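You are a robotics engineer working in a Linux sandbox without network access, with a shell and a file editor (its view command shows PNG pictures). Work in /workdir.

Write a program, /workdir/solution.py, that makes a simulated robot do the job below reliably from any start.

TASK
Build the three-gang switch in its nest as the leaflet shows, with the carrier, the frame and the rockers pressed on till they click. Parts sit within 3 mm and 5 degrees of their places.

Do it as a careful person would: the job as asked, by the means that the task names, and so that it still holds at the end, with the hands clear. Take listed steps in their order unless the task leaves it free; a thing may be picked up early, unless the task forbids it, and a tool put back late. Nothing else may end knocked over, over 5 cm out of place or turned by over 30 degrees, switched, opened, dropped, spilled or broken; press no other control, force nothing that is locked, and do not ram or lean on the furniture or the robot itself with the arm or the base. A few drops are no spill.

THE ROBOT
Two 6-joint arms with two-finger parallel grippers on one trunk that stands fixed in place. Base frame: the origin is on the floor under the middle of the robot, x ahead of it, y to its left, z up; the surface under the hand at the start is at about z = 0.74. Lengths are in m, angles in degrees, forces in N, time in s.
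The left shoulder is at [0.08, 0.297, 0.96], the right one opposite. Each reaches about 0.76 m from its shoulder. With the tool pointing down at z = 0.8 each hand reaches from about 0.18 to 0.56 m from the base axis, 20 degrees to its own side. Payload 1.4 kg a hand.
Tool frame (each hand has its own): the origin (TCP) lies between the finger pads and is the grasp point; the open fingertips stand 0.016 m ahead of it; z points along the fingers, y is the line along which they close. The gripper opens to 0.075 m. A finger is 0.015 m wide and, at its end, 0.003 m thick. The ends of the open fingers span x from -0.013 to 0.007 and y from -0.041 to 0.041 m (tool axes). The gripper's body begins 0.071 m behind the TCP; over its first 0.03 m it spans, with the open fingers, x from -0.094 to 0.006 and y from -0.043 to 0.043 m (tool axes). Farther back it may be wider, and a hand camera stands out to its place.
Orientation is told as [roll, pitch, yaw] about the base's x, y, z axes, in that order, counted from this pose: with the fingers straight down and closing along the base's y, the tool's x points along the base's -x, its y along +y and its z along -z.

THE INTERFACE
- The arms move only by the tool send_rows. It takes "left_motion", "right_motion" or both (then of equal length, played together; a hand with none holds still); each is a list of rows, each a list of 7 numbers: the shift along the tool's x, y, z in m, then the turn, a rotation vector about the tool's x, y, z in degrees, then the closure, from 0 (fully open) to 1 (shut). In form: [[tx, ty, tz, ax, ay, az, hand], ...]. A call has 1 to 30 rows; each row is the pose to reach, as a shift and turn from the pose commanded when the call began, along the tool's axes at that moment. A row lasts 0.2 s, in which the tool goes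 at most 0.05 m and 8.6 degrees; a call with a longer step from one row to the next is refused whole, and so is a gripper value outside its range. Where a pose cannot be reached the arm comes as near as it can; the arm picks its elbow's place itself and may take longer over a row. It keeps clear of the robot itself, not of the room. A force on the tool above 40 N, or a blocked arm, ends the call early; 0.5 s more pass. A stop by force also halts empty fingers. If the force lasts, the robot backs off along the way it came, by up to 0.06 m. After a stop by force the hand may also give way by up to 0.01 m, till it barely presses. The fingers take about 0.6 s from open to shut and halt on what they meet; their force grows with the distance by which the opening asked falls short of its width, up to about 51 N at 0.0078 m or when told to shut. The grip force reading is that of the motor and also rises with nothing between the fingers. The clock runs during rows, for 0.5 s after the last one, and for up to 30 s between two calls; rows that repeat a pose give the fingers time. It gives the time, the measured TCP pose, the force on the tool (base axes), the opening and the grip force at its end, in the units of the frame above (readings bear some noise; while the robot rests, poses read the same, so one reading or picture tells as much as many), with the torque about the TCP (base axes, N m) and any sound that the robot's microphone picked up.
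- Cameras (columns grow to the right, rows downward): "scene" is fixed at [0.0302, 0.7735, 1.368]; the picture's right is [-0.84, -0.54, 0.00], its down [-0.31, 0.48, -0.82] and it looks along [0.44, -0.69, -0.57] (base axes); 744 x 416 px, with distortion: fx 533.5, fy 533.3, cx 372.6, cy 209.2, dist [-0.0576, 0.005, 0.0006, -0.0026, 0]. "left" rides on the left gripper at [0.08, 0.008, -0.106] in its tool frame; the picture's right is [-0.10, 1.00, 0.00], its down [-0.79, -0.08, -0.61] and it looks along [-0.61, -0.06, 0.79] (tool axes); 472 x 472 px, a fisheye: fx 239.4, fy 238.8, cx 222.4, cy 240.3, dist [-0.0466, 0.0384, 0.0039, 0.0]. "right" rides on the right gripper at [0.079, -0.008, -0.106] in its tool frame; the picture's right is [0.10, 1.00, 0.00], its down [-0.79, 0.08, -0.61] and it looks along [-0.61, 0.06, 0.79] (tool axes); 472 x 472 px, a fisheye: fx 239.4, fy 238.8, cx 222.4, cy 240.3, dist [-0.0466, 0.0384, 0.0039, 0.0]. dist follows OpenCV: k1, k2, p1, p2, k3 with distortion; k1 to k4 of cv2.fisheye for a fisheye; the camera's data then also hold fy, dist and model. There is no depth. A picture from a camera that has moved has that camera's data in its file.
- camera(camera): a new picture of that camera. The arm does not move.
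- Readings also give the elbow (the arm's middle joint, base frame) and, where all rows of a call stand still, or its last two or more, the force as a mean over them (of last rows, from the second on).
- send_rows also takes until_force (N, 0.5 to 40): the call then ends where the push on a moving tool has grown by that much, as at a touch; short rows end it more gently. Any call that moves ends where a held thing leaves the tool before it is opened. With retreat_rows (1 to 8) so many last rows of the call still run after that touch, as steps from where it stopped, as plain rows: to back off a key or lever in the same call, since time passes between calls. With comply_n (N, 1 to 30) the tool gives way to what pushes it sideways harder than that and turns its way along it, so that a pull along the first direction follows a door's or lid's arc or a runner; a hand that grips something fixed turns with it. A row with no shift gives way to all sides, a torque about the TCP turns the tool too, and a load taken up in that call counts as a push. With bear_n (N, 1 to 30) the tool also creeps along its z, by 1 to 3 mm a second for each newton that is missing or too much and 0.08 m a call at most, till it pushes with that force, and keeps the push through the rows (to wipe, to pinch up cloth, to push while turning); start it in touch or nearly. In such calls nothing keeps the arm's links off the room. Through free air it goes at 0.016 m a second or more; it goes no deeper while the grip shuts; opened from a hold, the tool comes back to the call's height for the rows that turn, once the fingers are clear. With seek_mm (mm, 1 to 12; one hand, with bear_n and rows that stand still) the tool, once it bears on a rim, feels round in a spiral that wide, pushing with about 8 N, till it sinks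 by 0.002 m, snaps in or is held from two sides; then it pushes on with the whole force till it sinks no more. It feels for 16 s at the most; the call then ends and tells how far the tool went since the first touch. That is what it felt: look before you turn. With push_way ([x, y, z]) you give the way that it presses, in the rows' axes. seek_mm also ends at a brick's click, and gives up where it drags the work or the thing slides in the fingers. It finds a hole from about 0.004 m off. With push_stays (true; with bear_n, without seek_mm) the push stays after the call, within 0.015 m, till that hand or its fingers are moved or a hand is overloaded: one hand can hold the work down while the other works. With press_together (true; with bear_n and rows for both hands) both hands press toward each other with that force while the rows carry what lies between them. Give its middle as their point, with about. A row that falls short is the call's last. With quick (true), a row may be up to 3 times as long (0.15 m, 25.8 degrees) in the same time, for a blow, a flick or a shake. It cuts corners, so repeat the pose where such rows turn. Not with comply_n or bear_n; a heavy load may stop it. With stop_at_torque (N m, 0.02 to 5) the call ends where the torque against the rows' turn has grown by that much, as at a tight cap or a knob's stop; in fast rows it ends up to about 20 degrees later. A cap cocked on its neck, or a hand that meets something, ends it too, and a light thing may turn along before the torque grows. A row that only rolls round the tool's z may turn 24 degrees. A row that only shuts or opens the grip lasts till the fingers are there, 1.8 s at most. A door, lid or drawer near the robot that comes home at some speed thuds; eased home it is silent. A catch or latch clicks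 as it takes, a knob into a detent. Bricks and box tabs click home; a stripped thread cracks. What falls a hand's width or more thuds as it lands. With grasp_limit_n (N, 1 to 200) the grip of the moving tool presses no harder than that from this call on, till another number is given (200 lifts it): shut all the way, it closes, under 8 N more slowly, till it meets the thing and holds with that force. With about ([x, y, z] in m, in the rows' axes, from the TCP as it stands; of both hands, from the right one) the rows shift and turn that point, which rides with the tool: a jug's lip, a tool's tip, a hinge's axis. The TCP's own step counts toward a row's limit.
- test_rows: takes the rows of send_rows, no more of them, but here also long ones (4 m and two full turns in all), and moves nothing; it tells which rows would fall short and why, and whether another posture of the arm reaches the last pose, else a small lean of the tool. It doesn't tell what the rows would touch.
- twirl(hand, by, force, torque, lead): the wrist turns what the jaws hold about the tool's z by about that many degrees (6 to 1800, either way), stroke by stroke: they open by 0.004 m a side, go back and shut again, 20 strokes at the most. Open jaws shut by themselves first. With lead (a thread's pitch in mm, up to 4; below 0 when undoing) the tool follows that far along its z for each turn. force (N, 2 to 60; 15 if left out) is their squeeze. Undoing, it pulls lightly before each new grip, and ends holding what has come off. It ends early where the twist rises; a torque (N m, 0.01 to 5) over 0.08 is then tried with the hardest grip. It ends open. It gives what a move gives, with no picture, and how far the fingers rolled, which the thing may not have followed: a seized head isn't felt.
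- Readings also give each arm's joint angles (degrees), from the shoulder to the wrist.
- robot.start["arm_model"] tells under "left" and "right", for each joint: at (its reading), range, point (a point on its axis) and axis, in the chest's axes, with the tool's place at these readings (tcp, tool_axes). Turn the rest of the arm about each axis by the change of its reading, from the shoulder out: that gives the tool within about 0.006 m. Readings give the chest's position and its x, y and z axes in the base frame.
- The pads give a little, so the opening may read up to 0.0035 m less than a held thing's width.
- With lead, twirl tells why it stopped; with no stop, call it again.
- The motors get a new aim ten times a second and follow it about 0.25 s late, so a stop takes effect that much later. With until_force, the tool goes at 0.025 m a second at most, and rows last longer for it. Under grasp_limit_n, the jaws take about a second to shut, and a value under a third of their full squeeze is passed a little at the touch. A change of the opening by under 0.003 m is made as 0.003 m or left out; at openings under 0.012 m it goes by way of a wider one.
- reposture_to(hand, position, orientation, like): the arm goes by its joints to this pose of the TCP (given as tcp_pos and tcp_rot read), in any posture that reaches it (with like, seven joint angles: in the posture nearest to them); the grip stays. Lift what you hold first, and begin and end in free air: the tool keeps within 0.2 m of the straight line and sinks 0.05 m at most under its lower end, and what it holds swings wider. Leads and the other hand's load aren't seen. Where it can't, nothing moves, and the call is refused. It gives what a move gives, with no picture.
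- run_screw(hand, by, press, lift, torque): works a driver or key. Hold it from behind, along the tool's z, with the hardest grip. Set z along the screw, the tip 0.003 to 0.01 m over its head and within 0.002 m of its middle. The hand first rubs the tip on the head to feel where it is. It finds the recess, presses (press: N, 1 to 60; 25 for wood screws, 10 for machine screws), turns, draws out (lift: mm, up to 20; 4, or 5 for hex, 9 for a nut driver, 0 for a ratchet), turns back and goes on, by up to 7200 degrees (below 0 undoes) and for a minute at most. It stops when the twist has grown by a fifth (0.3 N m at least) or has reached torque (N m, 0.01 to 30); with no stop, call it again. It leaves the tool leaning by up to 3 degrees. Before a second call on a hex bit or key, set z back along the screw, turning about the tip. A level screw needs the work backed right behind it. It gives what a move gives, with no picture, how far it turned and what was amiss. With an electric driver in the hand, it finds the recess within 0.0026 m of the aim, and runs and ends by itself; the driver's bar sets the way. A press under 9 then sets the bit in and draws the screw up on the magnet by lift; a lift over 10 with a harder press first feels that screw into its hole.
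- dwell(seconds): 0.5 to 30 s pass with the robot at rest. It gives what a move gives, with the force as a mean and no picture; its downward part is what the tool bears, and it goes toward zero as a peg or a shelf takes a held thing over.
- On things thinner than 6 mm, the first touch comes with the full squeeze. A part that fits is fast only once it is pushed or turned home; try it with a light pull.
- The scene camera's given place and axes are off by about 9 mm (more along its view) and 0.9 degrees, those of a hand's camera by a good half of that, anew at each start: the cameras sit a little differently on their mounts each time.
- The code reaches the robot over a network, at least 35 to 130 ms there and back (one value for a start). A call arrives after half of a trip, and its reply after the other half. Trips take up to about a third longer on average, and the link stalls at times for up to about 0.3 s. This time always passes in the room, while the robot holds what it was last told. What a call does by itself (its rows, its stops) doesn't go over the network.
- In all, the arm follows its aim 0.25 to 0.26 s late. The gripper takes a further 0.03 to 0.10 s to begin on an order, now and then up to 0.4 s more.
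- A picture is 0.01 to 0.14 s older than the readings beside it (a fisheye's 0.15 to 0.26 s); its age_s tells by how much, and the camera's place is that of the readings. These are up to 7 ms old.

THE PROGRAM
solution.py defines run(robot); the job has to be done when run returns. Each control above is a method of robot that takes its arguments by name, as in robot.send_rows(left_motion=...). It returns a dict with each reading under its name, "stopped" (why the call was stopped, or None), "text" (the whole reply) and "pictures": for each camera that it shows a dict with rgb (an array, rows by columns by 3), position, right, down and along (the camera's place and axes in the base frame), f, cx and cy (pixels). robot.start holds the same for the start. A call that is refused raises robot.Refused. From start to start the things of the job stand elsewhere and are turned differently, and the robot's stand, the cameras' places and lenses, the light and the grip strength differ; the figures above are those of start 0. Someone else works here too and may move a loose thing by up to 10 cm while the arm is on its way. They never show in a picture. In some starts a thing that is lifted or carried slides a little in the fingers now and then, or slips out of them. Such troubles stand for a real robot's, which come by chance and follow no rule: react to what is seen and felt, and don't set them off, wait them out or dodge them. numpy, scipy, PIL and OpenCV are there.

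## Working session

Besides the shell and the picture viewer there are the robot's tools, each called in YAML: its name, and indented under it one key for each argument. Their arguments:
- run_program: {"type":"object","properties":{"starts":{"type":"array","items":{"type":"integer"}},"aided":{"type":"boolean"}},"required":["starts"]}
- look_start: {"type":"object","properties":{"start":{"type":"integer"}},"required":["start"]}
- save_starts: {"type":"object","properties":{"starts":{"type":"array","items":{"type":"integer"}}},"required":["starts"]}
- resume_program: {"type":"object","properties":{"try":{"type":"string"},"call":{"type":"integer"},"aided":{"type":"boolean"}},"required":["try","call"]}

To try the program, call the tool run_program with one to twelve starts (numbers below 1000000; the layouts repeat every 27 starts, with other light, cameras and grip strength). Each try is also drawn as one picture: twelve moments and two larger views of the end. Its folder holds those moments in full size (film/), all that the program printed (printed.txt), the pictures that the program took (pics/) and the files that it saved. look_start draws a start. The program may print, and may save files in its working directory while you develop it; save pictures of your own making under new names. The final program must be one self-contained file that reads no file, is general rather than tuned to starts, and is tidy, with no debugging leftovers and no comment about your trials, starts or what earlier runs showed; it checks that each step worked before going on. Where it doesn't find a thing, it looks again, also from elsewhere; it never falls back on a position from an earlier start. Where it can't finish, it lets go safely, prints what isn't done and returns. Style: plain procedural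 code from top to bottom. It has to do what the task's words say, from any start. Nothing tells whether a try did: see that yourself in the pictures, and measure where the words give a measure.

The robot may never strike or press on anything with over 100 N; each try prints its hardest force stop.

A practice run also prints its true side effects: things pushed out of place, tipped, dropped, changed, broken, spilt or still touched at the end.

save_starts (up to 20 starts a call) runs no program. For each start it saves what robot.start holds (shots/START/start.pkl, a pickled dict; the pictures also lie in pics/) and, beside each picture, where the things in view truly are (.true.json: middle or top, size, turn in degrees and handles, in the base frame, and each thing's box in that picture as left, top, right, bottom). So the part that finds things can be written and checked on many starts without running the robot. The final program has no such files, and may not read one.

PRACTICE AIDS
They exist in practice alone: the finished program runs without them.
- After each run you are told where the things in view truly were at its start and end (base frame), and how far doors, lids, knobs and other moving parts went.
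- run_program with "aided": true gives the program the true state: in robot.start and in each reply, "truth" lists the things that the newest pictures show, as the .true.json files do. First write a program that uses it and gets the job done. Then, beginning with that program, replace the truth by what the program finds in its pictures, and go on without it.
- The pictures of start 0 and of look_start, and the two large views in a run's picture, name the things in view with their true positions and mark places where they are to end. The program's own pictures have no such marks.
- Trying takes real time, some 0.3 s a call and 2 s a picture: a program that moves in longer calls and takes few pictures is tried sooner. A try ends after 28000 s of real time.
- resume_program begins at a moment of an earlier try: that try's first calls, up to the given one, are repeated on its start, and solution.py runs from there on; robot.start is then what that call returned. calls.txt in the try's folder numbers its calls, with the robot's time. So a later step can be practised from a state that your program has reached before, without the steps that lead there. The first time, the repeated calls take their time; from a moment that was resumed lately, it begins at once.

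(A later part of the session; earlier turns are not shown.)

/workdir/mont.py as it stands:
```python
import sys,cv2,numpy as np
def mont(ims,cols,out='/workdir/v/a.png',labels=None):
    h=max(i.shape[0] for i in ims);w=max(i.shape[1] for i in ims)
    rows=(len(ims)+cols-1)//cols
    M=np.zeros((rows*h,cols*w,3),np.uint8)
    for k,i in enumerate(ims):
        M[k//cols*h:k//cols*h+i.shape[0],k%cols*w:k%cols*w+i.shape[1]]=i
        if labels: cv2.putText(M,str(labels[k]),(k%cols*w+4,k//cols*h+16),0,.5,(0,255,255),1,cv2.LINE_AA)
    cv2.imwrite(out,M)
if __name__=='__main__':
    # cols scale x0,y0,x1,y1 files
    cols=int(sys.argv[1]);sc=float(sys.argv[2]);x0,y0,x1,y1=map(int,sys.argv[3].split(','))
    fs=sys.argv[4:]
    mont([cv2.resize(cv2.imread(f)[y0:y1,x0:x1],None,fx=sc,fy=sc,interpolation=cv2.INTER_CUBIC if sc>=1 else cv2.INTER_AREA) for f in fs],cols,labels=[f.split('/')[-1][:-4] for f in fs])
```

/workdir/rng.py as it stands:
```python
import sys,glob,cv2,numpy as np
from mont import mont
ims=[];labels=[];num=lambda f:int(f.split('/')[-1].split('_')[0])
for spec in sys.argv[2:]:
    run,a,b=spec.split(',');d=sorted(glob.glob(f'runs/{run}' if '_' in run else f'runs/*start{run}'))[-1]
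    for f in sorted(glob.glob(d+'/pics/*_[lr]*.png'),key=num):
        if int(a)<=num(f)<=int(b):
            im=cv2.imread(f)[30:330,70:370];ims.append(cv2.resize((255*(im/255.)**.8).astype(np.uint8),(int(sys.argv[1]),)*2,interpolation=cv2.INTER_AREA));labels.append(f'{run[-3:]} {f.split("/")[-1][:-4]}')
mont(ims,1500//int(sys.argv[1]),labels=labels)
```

View /workdir/v/a.png

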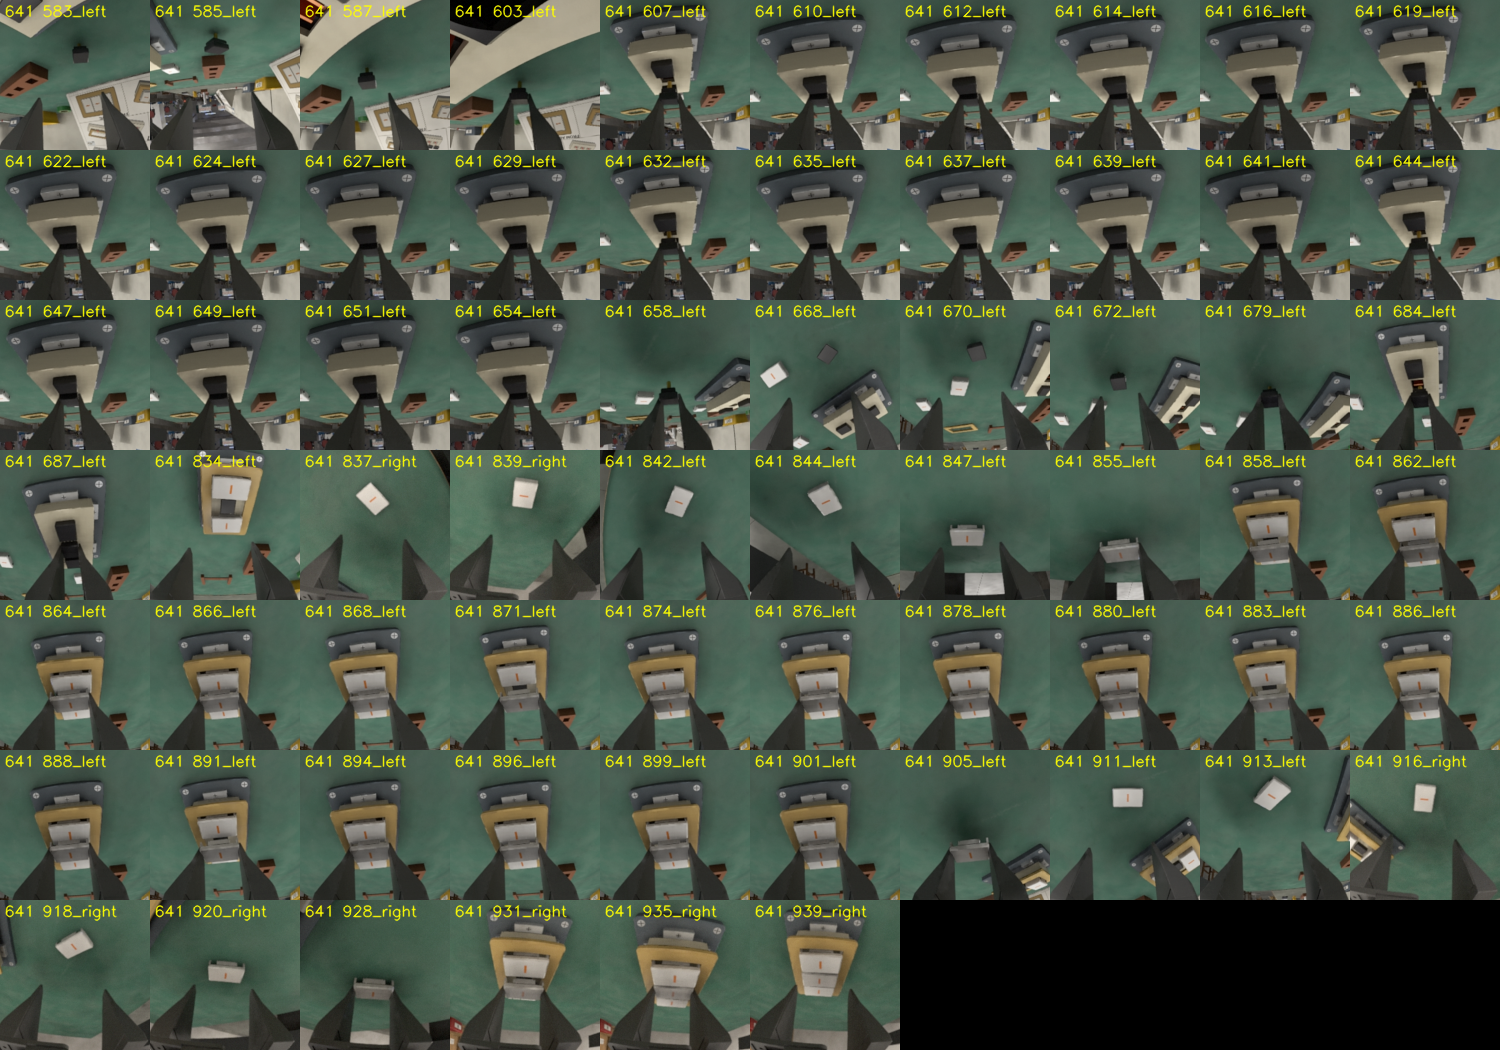

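run_program:
  starts: [682,640,648,649,650,651,656,658]

```text
start 682: the program ran to its end; ended at 2024 s after 760 calls; force stops 0; side effects: none; picture: runs/078_start682/film.png
truly, at the start (base frame, m): common bar middle [0.541, -0.176, 0.749], turned 13.0 degrees; neon lamp block middle [0.518, 0.325, 0.749], turned -22.0 degrees; screw terminal middle [0.568, 0.084, 0.749], turned 122.0 degrees; seesaw contact middle [0.487, 0.363, 0.749], turned 57.0 degrees; plunger toggle middle [0.348, -0.039, 0.753], turned 118.0 degrees; screw terminal middle [0.6, 0.28, 0.749], turned -100.0 degrees; seesaw contact middle [0.512, 0.208, 0.749], turned 93.0 degrees; plunger toggle middle [0.731, -0.028, 0.753], turned 124.0 degrees; screw terminal middle [0.669, 0.154, 0.749], turned -42.0 degrees; seesaw contact middle [0.602, 0.238, 0.749], turned -146.0 degrees; plunger toggle middle [0.395, -0.016, 0.753], turned 38.0 degrees; toggle carrier middle [0.521, 0.45, 0.749], turned -20.0 degrees; gold frame middle [0.56, -0.274, 0.744], turned -128.0 degrees; white rocker middle [0.475, -0.114, 0.746], turned 173.0 degrees; white rocker middle [0.434, 0.063, 0.746], turned -49.0 degrees; white rocker middle [0.494, 0.116, 0.746], turned 8.0 degrees
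truly, at the end (base frame, m): plunger toggle middle [0.567, -0.02, 0.773], turned 90.0 degrees; plunger toggle middle [0.567, -0.05, 0.773], turned -91.0 degrees; toggle carrier middle [0.568, -0.02, 0.769], turned 90.0 degrees; gold frame middle [0.568, -0.02, 0.779], turned -90.0 degrees; white rocker middle [0.568, -0.02, 0.786], turned -90.0 degrees; white rocker middle [0.568, -0.05, 0.786], turned -91.0 degrees; white rocker middle [0.567, 0.01, 0.786], turned 90.0 degrees; frame rest middle [0.558, -0.37, 0.747], turned -90.0 degrees
The switch is built.

start 640: the program ran to its end; ended at 1851 s after 728 calls; force stops 0; side effects: none; picture: runs/078_start640/film.png
truly, at the start (base frame, m): common bar middle [0.659, 0.071, 0.749], turned -78.0 degrees; neon lamp block middle [0.606, 0.122, 0.749], turned 33.0 degrees; screw terminal middle [0.465, -0.131, 0.749], turned 147.0 degrees; seesaw contact middle [0.537, 0.248, 0.749], turned -29.0 degrees; plunger toggle middle [0.707, 0.093, 0.753], turned -107.0 degrees; screw terminal middle [0.596, 0.254, 0.749], turned 66.0 degrees; seesaw contact middle [0.504, 0.427, 0.749], turned -10.0 degrees; plunger toggle middle [0.341, -0.072, 0.753], turned -12.0 degrees; screw terminal middle [0.622, 0.046, 0.749], turned -61.0 degrees; seesaw contact middle [0.491, 0.135, 0.749], turned 127.0 degrees; plunger toggle middle [0.683, -0.09, 0.753], turned -44.0 degrees; toggle carrier middle [0.357, 0.131, 0.749], turned -5.0 degrees; gold frame middle [0.438, -0.347, 0.753], turned 54.0 degrees; white rocker middle [0.39, -0.033, 0.746], turned 176.0 degrees; white rocker middle [0.697, -0.009, 0.746], turned -155.0 degrees; white rocker middle [0.483, -0.21, 0.746], turned 89.0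 degrees
truly, at the end (base frame, m): toggle carrier middle [0.518, 0.03, 0.769], turned -90.0 degrees; gold frame middle [0.518, 0.03, 0.779], turned 90.0 degrees; white rocker middle [0.518, 0.03, 0.786], turned 90.0 degrees; white rocker middle [0.518, 0.06, 0.786], turned 92.0 degrees; white rocker middle [0.518, 0.0, 0.786], turned 90.0 degrees; frame rest middle [0.508, -0.32, 0.747], turned -90.0 degrees
The switch is built.

start 648: the program ran to its end; ended at 1884 s after 708 calls; force stops 0; side effects: none; picture: runs/078_start648/film.png
truly, at the start (base frame, m): common bar middle [0.653, 0.076, 0.749], turned 15.0 degrees; neon lamp block middle [0.644, 0.028, 0.749], turned 40.0 degrees; screw terminal middle [0.6, 0.144, 0.749], turned -125.0 degrees; seesaw contact middle [0.326, 0.359, 0.749], turned -108.0 degrees; plunger toggle middle [0.542, -0.225, 0.753], turned -173.0 degrees; screw terminal middle [0.53, 0.501, 0.749], turned -2.0 degrees; seesaw contact middle [0.453, 0.32, 0.749], turned 1.0 degrees; plunger toggle middle [0.378, -0.369, 0.753], turned 17.0 degrees; screw terminal middle [0.635, 0.348, 0.749], turned -46.0 degrees; seesaw contact middle [0.545, 0.161, 0.749], turned 6.0 degrees; plunger toggle middle [0.685, -0.1, 0.753], turned 121.0 degrees; toggle carrier middle [0.367, 0.029, 0.749], turned -115.0 degrees; gold frame middle [0.41, -0.134, 0.744], turned 74.0 degrees; white rocker middle [0.677, -0.05, 0.746], turned -100.0 degrees; white rocker middle [0.612, -0.038, 0.746], turned -159.0 degrees; white rocker middle [0.36, -0.086, 0.746], turned 22.0 degrees
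truly, at the end (base frame, m): toggle carrier middle [0.518, 0.03, 0.769], turned -90.0 degrees; gold frame middle [0.518, 0.03, 0.779], turned 90.0 degrees; white rocker middle [0.518, 0.06, 0.786], turned -88.0 degrees; white rocker middle [0.517, 0.0, 0.786], turned -88.0 degrees; white rocker middle [0.518, 0.03, 0.786], turned -88.0 degrees; frame rest middle [0.508, -0.32, 0.747], turned -90.0 degrees
The switch is built.

start 649: the program ran to its end; ended at 1504 s after 607 calls; force stops 0; side effects: none; picture: runs/078_start649/film.png
truly, at the start (base frame, m): common bar middle [0.467, 0.367, 0.749], turned 105.0 degrees; neon lamp block middle [0.567, 0.134, 0.749], turned -114.0 degrees; screw terminal middle [0.495, -0.117, 0.749], turned 171.0 degrees; seesaw contact middle [0.635, 0.442, 0.749], turned 152.0 degrees; plunger toggle middle [0.362, -0.048, 0.753], turned 148.0 degrees; screw terminal middle [0.656, 0.192, 0.749], turned 142.0 degrees; seesaw contact middle [0.309, 0.12, 0.749], turned 17.0 degrees; plunger toggle middle [0.32, -0.101, 0.753], turned 64.0 degrees; screw terminal middle [0.528, 0.143, 0.749], turned 180.0 degrees; seesaw contact middle [0.419, -0.019, 0.749], turned -109.0 degrees; plunger toggle middle [0.531, -0.085, 0.753], turned -92.0 degrees; toggle carrier middle [0.282, 0.246, 0.749], turned 59.0 degrees; gold frame middle [0.325, -0.363, 0.744], turned 37.0 degrees; white rocker middle [0.285, 0.01, 0.746], turned 129.0 degrees; white rocker middle [0.447, 0.13, 0.746], turned 39.0 degrees; white rocker middle [0.512, -0.186, 0.746], turned -90.0 degrees
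truly, at the end (base frame, m): toggle carrier middle [0.518, 0.03, 0.769], turned -90.0 degrees; gold frame middle [0.518, 0.03, 0.779], turned 90.0 degrees; white rocker middle [0.518, 0.03, 0.786], turned 90.0 degrees; white rocker middle [0.518, 0.0, 0.786], turned 90.0 degrees; white rocker middle [0.517, 0.06, 0.786], turned -91.0 degrees; frame rest middle [0.508, -0.32, 0.747], turned -90.0 degrees
The switch is built.

start 650: the program ran to its end; ended at 1800 s after 713 calls; force stops 0; side effects: none; picture: runs/078_start650/film.png
truly, at the start (base frame, m): common bar middle [0.553, 0.157, 0.749], turned 162.0 degrees; neon lamp block middle [0.632, 0.235, 0.749], turned -19.0 degrees; screw terminal middle [0.539, -0.143, 0.749], turned -109.0 degrees; seesaw contact middle [0.691, -0.13, 0.749], turned 8.0 degrees; plunger toggle middle [0.616, 0.081, 0.753], turned 13.0 degrees; screw terminal middle [0.635, -0.045, 0.749], turned -168.0 degrees; seesaw contact middle [0.471, 0.194, 0.749], turned -98.0 degrees; plunger toggle middle [0.345, -0.078, 0.753], turned 72.0 degrees; screw terminal middle [0.581, -0.017, 0.749], turned -54.0 degrees; seesaw contact middle [0.384, 0.107, 0.749], turned 65.0 degrees; plunger toggle middle [0.633, 0.148, 0.753], turned 171.0 degrees; toggle carrier middle [0.552, 0.412, 0.749], turned -38.0 degrees; gold frame middle [0.367, -0.237, 0.744], turned -68.0 degrees; white rocker middle [0.634, -0.317, 0.746], turned 27.0 degrees; white rocker middle [0.384, 0.055, 0.746], turned -161.0 degrees; white rocker middle [0.436, -0.121, 0.746], turned -179.0 degrees
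truly, at the end (base frame, m): toggle carrier middle [0.518, 0.03, 0.769], turned -90.0 degrees; gold frame middle [0.518, 0.03, 0.779], turned 90.0 degrees; white rocker middle [0.518, 0.06, 0.786], turned 90.0 degrees; white rocker middle [0.518, 0.03, 0.786], turned 91.0 degrees; white rocker middle [0.518, 0.0, 0.786], turned -91.0 degrees; frame rest middle [0.508, -0.32, 0.747], turned -90.0 degrees
The switch is built.

start 651: the program ran to its end; ended at 1863 s after 745 calls; force stops 0; side effects: none; picture: runs/078_start651/film.png
truly, at the start (base frame, m): common bar middle [0.637, 0.178, 0.749], turned 55.0 degrees; neon lamp block middle [0.401, 0.364, 0.749], turned -104.0 degrees; screw terminal middle [0.701, 0.189, 0.749], turned -71.0 degrees; seesaw contact middle [0.28, 0.157, 0.749], turned -72.0 degrees; plunger toggle middle [0.402, 0.053, 0.753], turned -6.0 degrees; screw terminal middle [0.588, 0.18, 0.749], turned -103.0 degrees; seesaw contact middle [0.29, 0.272, 0.749], turned 16.0 degrees; plunger toggle middle [0.398, 0.174, 0.753], turned -80.0 degrees; screw terminal middle [0.646, 0.113, 0.749], turned -33.0 degrees; seesaw contact middle [0.507, 0.266, 0.749], turned 78.0 degrees; plunger toggle middle [0.552, -0.019, 0.753], turned -6.0 degrees; toggle carrier middle [0.674, 0.531, 0.749], turned -62.0 degrees; gold frame middle [0.545, -0.348, 0.751], turned 162.0 degrees; white rocker middle [0.697, -0.122, 0.746], turned 105.0 degrees; white rocker middle [0.335, -0.108, 0.746], turned -124.0 degrees; white rocker middle [0.511, -0.364, 0.746], turned -160.0 degrees
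truly, at the end (base frame, m): toggle carrier middle [0.518, 0.13, 0.769], turned -90.0 degrees; gold frame middle [0.518, 0.13, 0.779], turned -90.0 degrees; white rocker middle [0.518, 0.16, 0.786], turned 89.0 degrees; white rocker middle [0.518, 0.13, 0.786], turned -90.0 degrees; white rocker middle [0.518, 0.1, 0.786], turned -90.0 degrees; frame rest middle [0.508, -0.22, 0.747], turned -90.0 degrees; stripper plate middle [0.393, -0.82, 0.746], turned -93.0 degrees; guide pillar middle [0.568, -0.76, 0.801], turned -90.0 degrees; switch housing middle [0.518, 0.13, 0.757], turned -90.0 degrees
The switch is built.

start 656: the program ran to its end; ended at 1859 s after 749 calls; force stops 0; side effects: none; picture: runs/078_start656/film.png
truly, at the start (base frame, m): common bar middle [0.362, 0.323, 0.749], turned -127.0 degrees; neon lamp block middle [0.417, 0.297, 0.749], turned 34.0 degrees; screw terminal middle [0.702, 0.43, 0.749], turned 164.0 degrees; seesaw contact middle [0.423, 0.0, 0.749], turned -149.0 degrees; plunger toggle middle [0.463, 0.109, 0.753], turned -147.0 degrees; screw terminal middle [0.583, 0.27, 0.749], turned 53.0 degrees; seesaw contact middle [0.394, 0.07, 0.749], turned 135.0 degrees; plunger toggle middle [0.637, 0.159, 0.753], turned -150.0 degrees; screw terminal middle [0.361, 0.124, 0.749], turned -28.0 degrees; seesaw contact middle [0.537, 0.342, 0.749], turned -136.0 degrees; plunger toggle middle [0.431, -0.051, 0.753], turned -128.0 degrees; toggle carrier middle [0.549, 0.424, 0.749], turned 6.0 degrees; gold frame middle [0.523, -0.302, 0.752], turned -169.0 degrees; white rocker middle [0.58, 0.189, 0.746], turned 82.0 degrees; white rocker middle [0.506, 0.236, 0.746], turned -158.0 degrees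; white rocker middle [0.334, 0.08, 0.746], turned -110.0 degrees
truly, at the end (base frame, m): toggle carrier middle [0.518, 0.08, 0.769], turned -90.0 degrees; gold frame middle [0.518, 0.08, 0.779], turned -90.0 degrees; white rocker middle [0.518, 0.11, 0.786], turned 90.0 degrees; white rocker middle [0.518, 0.05, 0.786], turned 92.0 degrees; white rocker middle [0.518, 0.08, 0.786], turned -89.0 degrees; frame rest middle [0.427, -0.316, 0.747], turned -72.0 degrees
The switch is built.

start 658: the program ran to its end; ended at 2213 s after 880 calls; force stops 0; side effects: none; picture: runs/078_start658/film.png
truly, at the start (base frame, m): common bar middle [0.527, 0.095, 0.749], turned 73.0 degrees; neon lamp block middle [0.646, 0.279, 0.749], turned 164.0 degrees; screw terminal middle [0.588, 0.291, 0.749], turned -17.0 degrees; seesaw contact middle [0.351, -0.134, 0.749], turned 30.0 degrees; plunger toggle middle [0.376, -0.069, 0.753], turned 161.0 degrees; screw terminal middle [0.5, 0.261, 0.749], turned 109.0 degrees; seesaw contact middle [0.479, 0.042, 0.749], turned 30.0 degrees; plunger toggle middle [0.393, -0.257, 0.753], turned 139.0 degrees; screw terminal middle [0.597, 0.067, 0.749], turned 168.0 degrees; seesaw contact middle [0.385, 0.176, 0.749], turned -59.0 degrees; plunger toggle middle [0.539, -0.187, 0.753], turned 156.0 degrees; toggle carrier middle [0.663, 0.129, 0.749], turned -99.0 degrees; gold frame middle [0.559, -0.489, 0.752], turned -106.0 degrees; white rocker middle [0.682, -0.041, 0.746], turned -41.0 degrees; white rocker middle [0.609, -0.079, 0.746], turned 127.0 degrees; white rocker middle [0.471, -0.255, 0.746], turned 69.0 degrees
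truly, at the end (base frame, m): neon lamp block middle [0.518, -0.115, 0.763], turned -90.0 degrees; seesaw contact middle [0.518, -0.101, 0.763], turned 90.0 degrees; plunger toggle middle [0.518, -0.101, 0.773], turned 92.0 degrees; seesaw contact middle [0.518, -0.041, 0.763], turned 90.0 degrees; plunger toggle middle [0.517, -0.07, 0.773], turned -91.0 degrees; seesaw contact middle [0.518, -0.071, 0.763], turned -90.0 degrees; plunger toggle middle [0.517, -0.041, 0.773], turned 90.0 degrees; toggle carrier middle [0.518, -0.07, 0.769], turned -90.0 degrees; gold frame middle [0.518, -0.07, 0.779], turned -90.0 degrees; white rocker middle [0.518, -0.04, 0.786], turned 90.0 degrees; white rocker middle [0.518, -0.1, 0.786], turned 92.0 degrees; white rocker middle [0.518, -0.07, 0.786], turned 90.0 degrees; frame rest middle [0.518, -0.432, 0.747], turned -97.0 degrees; toggle holder middle [0.618, -0.27, 0.751], turned -90.0 degrees
The switch is built.
```

```bash
cd /workdir; cmp solution.py bak/final_077.py && echo same; python chk.py 682,0.568,-0.02 640,0.518,0.03 648,0.518,0.03 649,0.518,0.03; cp v/a.png v/b.png; python chk.py 650,0.518,0.03 651,0.518,0.13 656,0.518,0.08 658,0.518,-0.07
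```

```text
same
682 23 10 15 [39, 105, 138, 174, 230, 271, 337, 379, 408, 462, 520, 537, 593, 621, 648, 674, 690, 720, 738, 764, 778, 804, 820]
640 27 14 19 [105, 157, 187, 215, 231, 242, 251, 256, 278, 306, 352, 379, 410, 446, 473, 490, 529, 556, 584, 612, 631, 686, 700, 727, 741, 771, 785]
648 23 10 15 [88, 105, 165, 193, 228, 260, 290, 320, 348, 411, 441, 457, 491, 518, 544, 572, 588, 653, 668, 703, 720, 751, 767]
649 21 9 14 [105, 137, 169, 196, 223, 271, 299, 331, 367, 397, 413, 439, 464, 493, 524, 542, 570, 588, 618, 647, 662]
650 22 9 14 [105, 140, 198, 227, 253, 311, 345, 372, 397, 423, 440, 532, 560, 585, 612, 631, 665, 681, 710, 725, 757, 772]
651 22 9 14 [106, 163, 189, 216, 244, 292, 340, 375, 404, 461, 477, 504, 530, 556, 609, 625, 678, 693, 745, 760, 789, 806]
656 25 13 18 [105, 144, 172, 181, 190, 194, 230, 259, 289, 338, 368, 395, 420, 447, 462, 519, 545, 639, 670, 689, 714, 744, 758, 793, 808]
658 25 12 17 [105, 173, 205, 234, 313, 342, 396, 427, 456, 505, 525, 578, 659, 676, 702, 726, 751, 777, 793, 843, 858, 885, 900, 927, 942]
```

View /workdir/v/b.png

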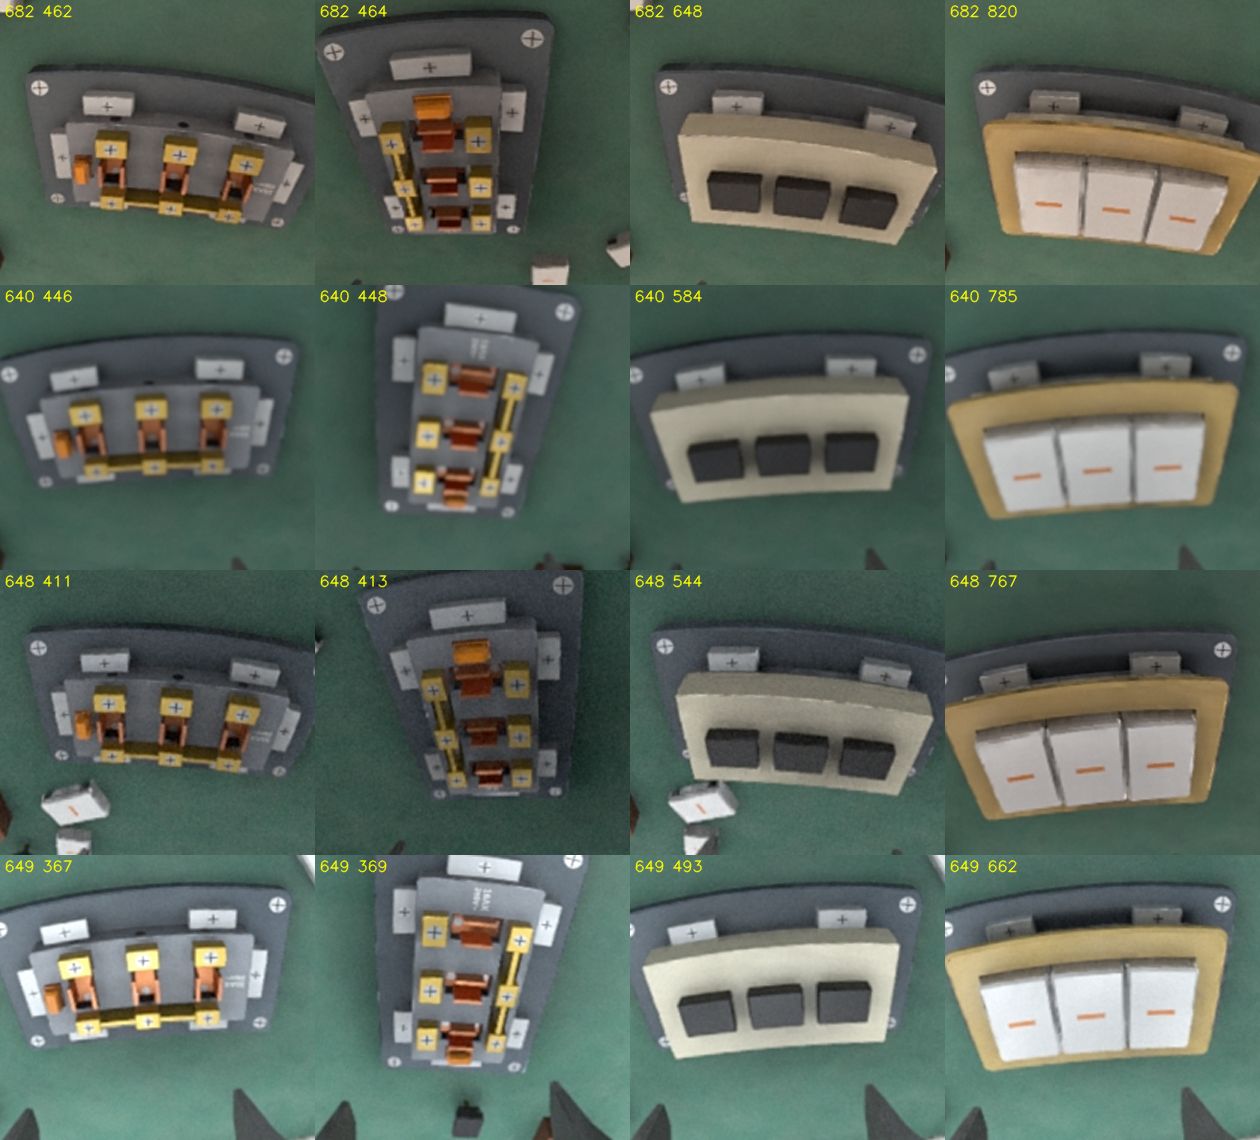

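View /workdir/v/a.png

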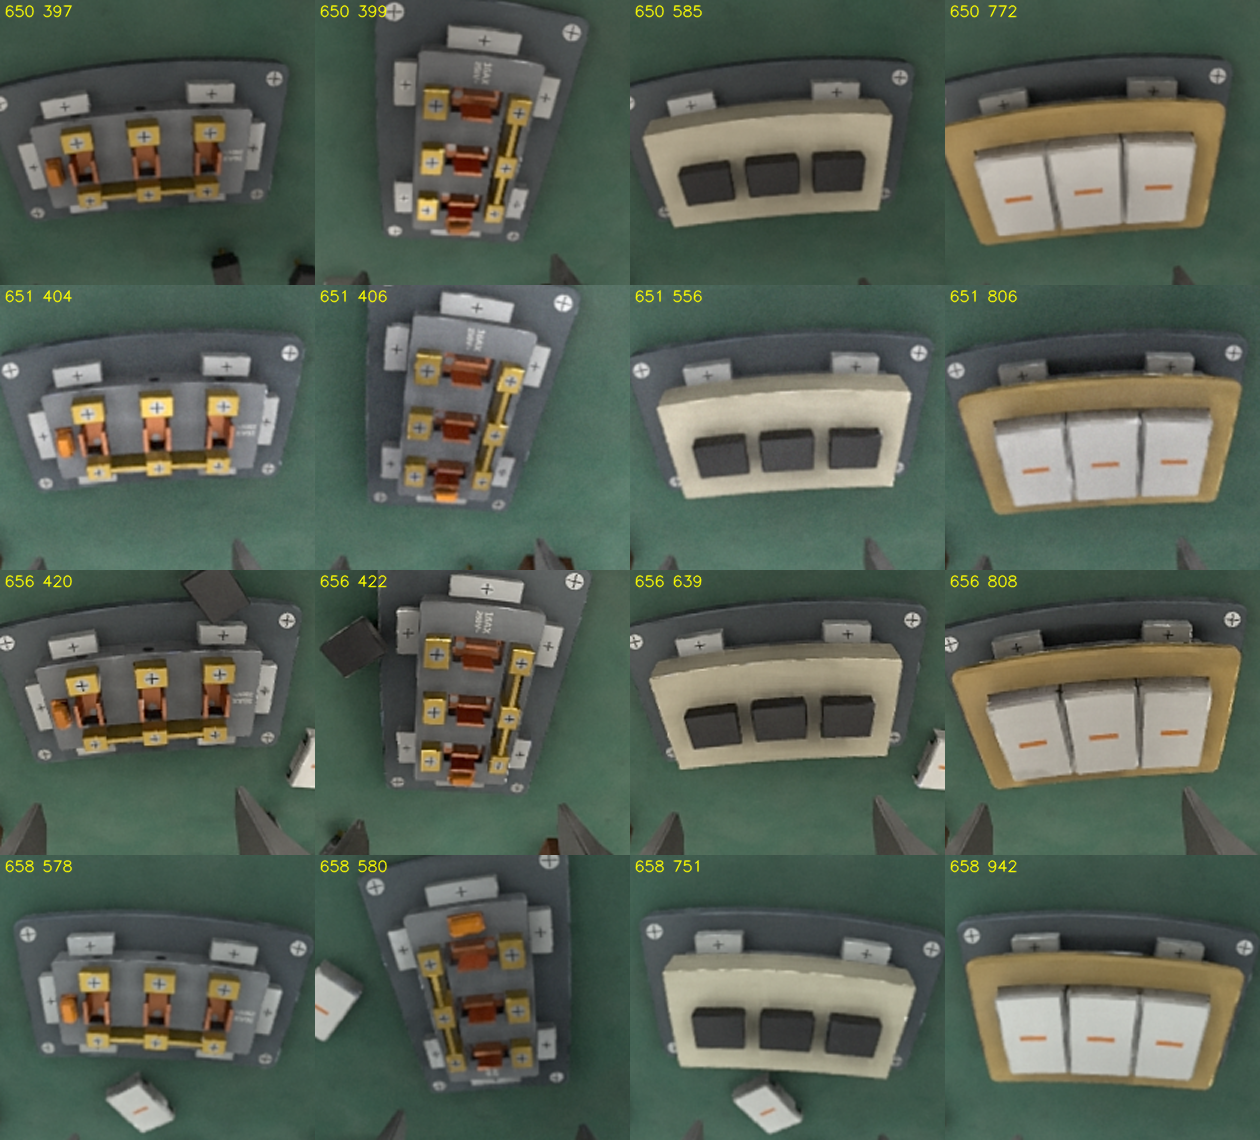

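```bash
cd /workdir; python rng.py 150 077_start636,232,251 077_start641,142,156 078_start640,218,249 078_start656,176,188 078_start658,460,575 078_start658,582,655
```

```text
(no output)
```

View /workdir/v/a.png

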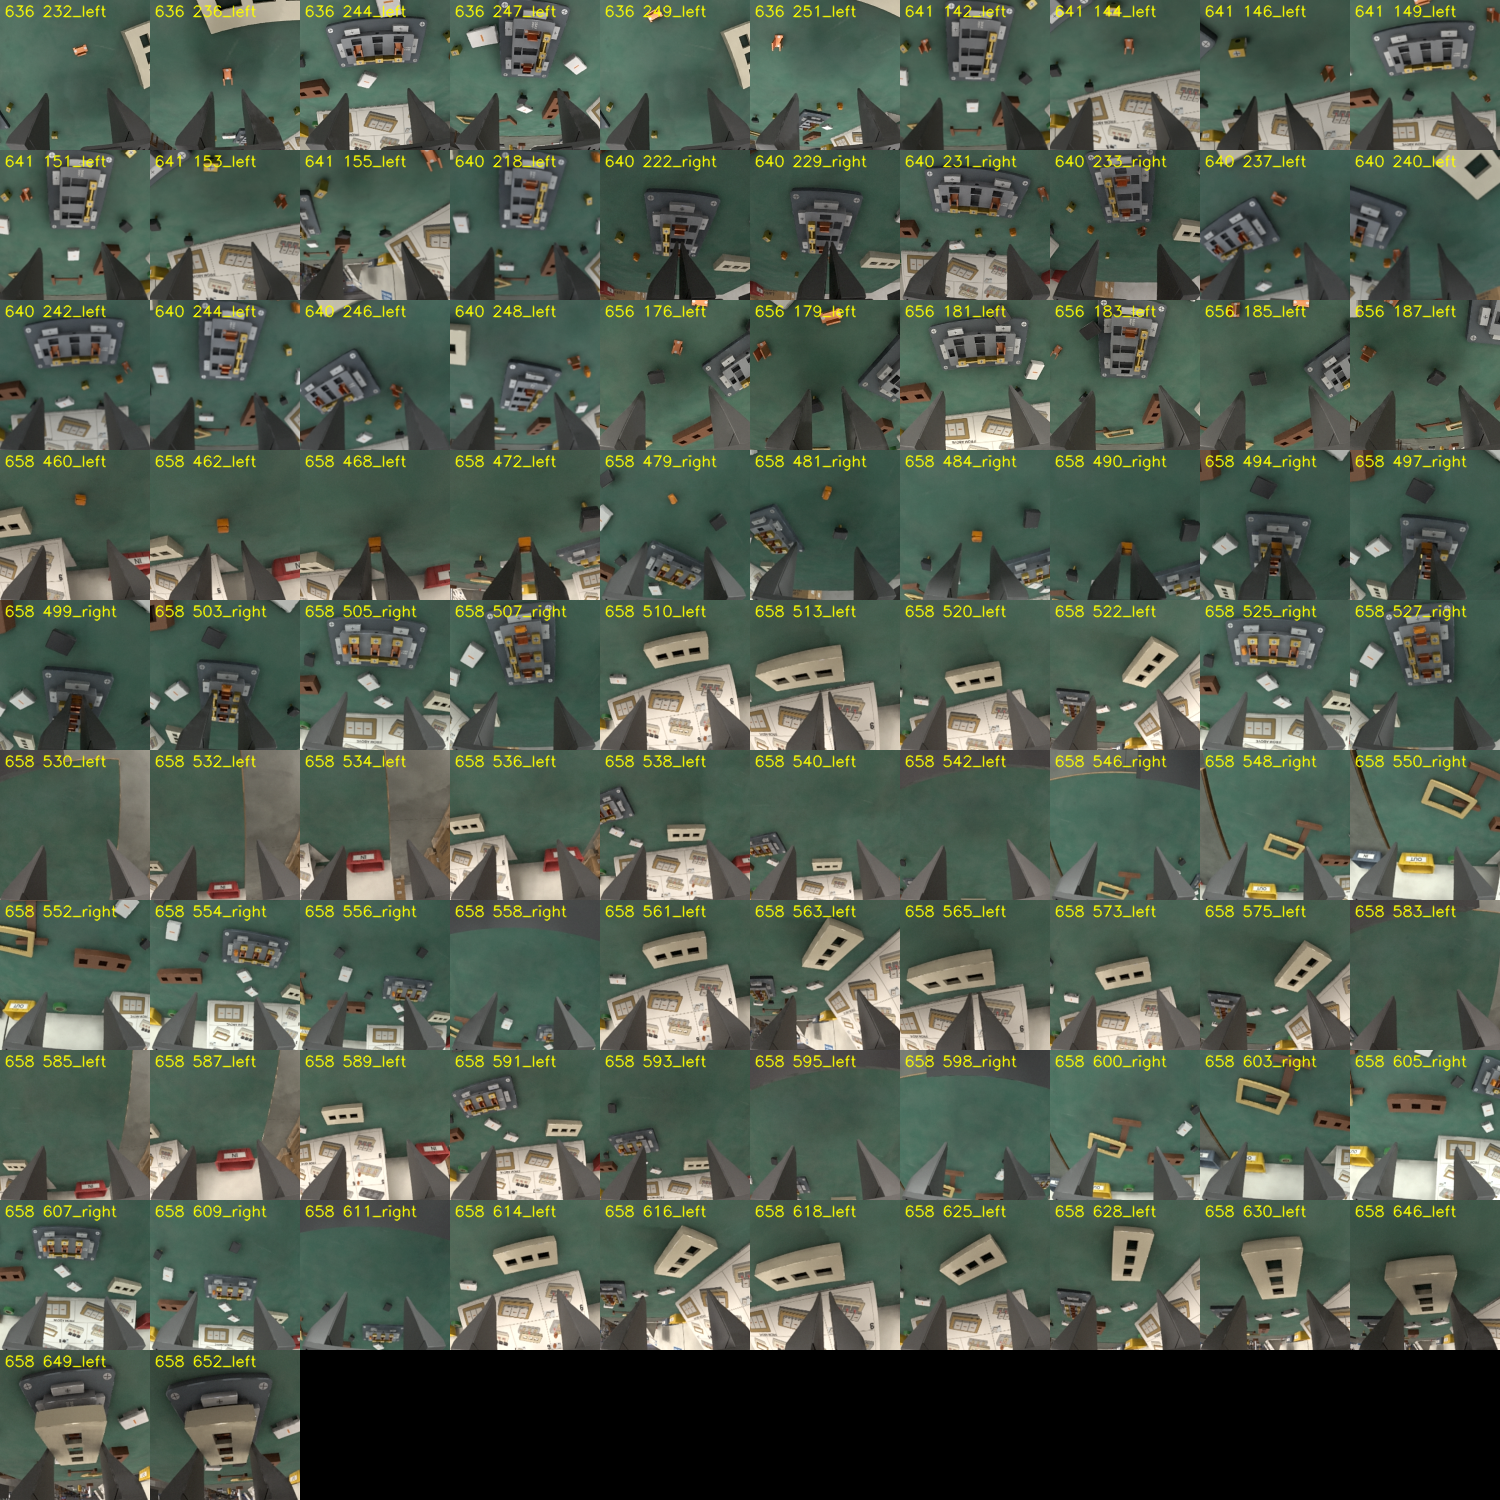

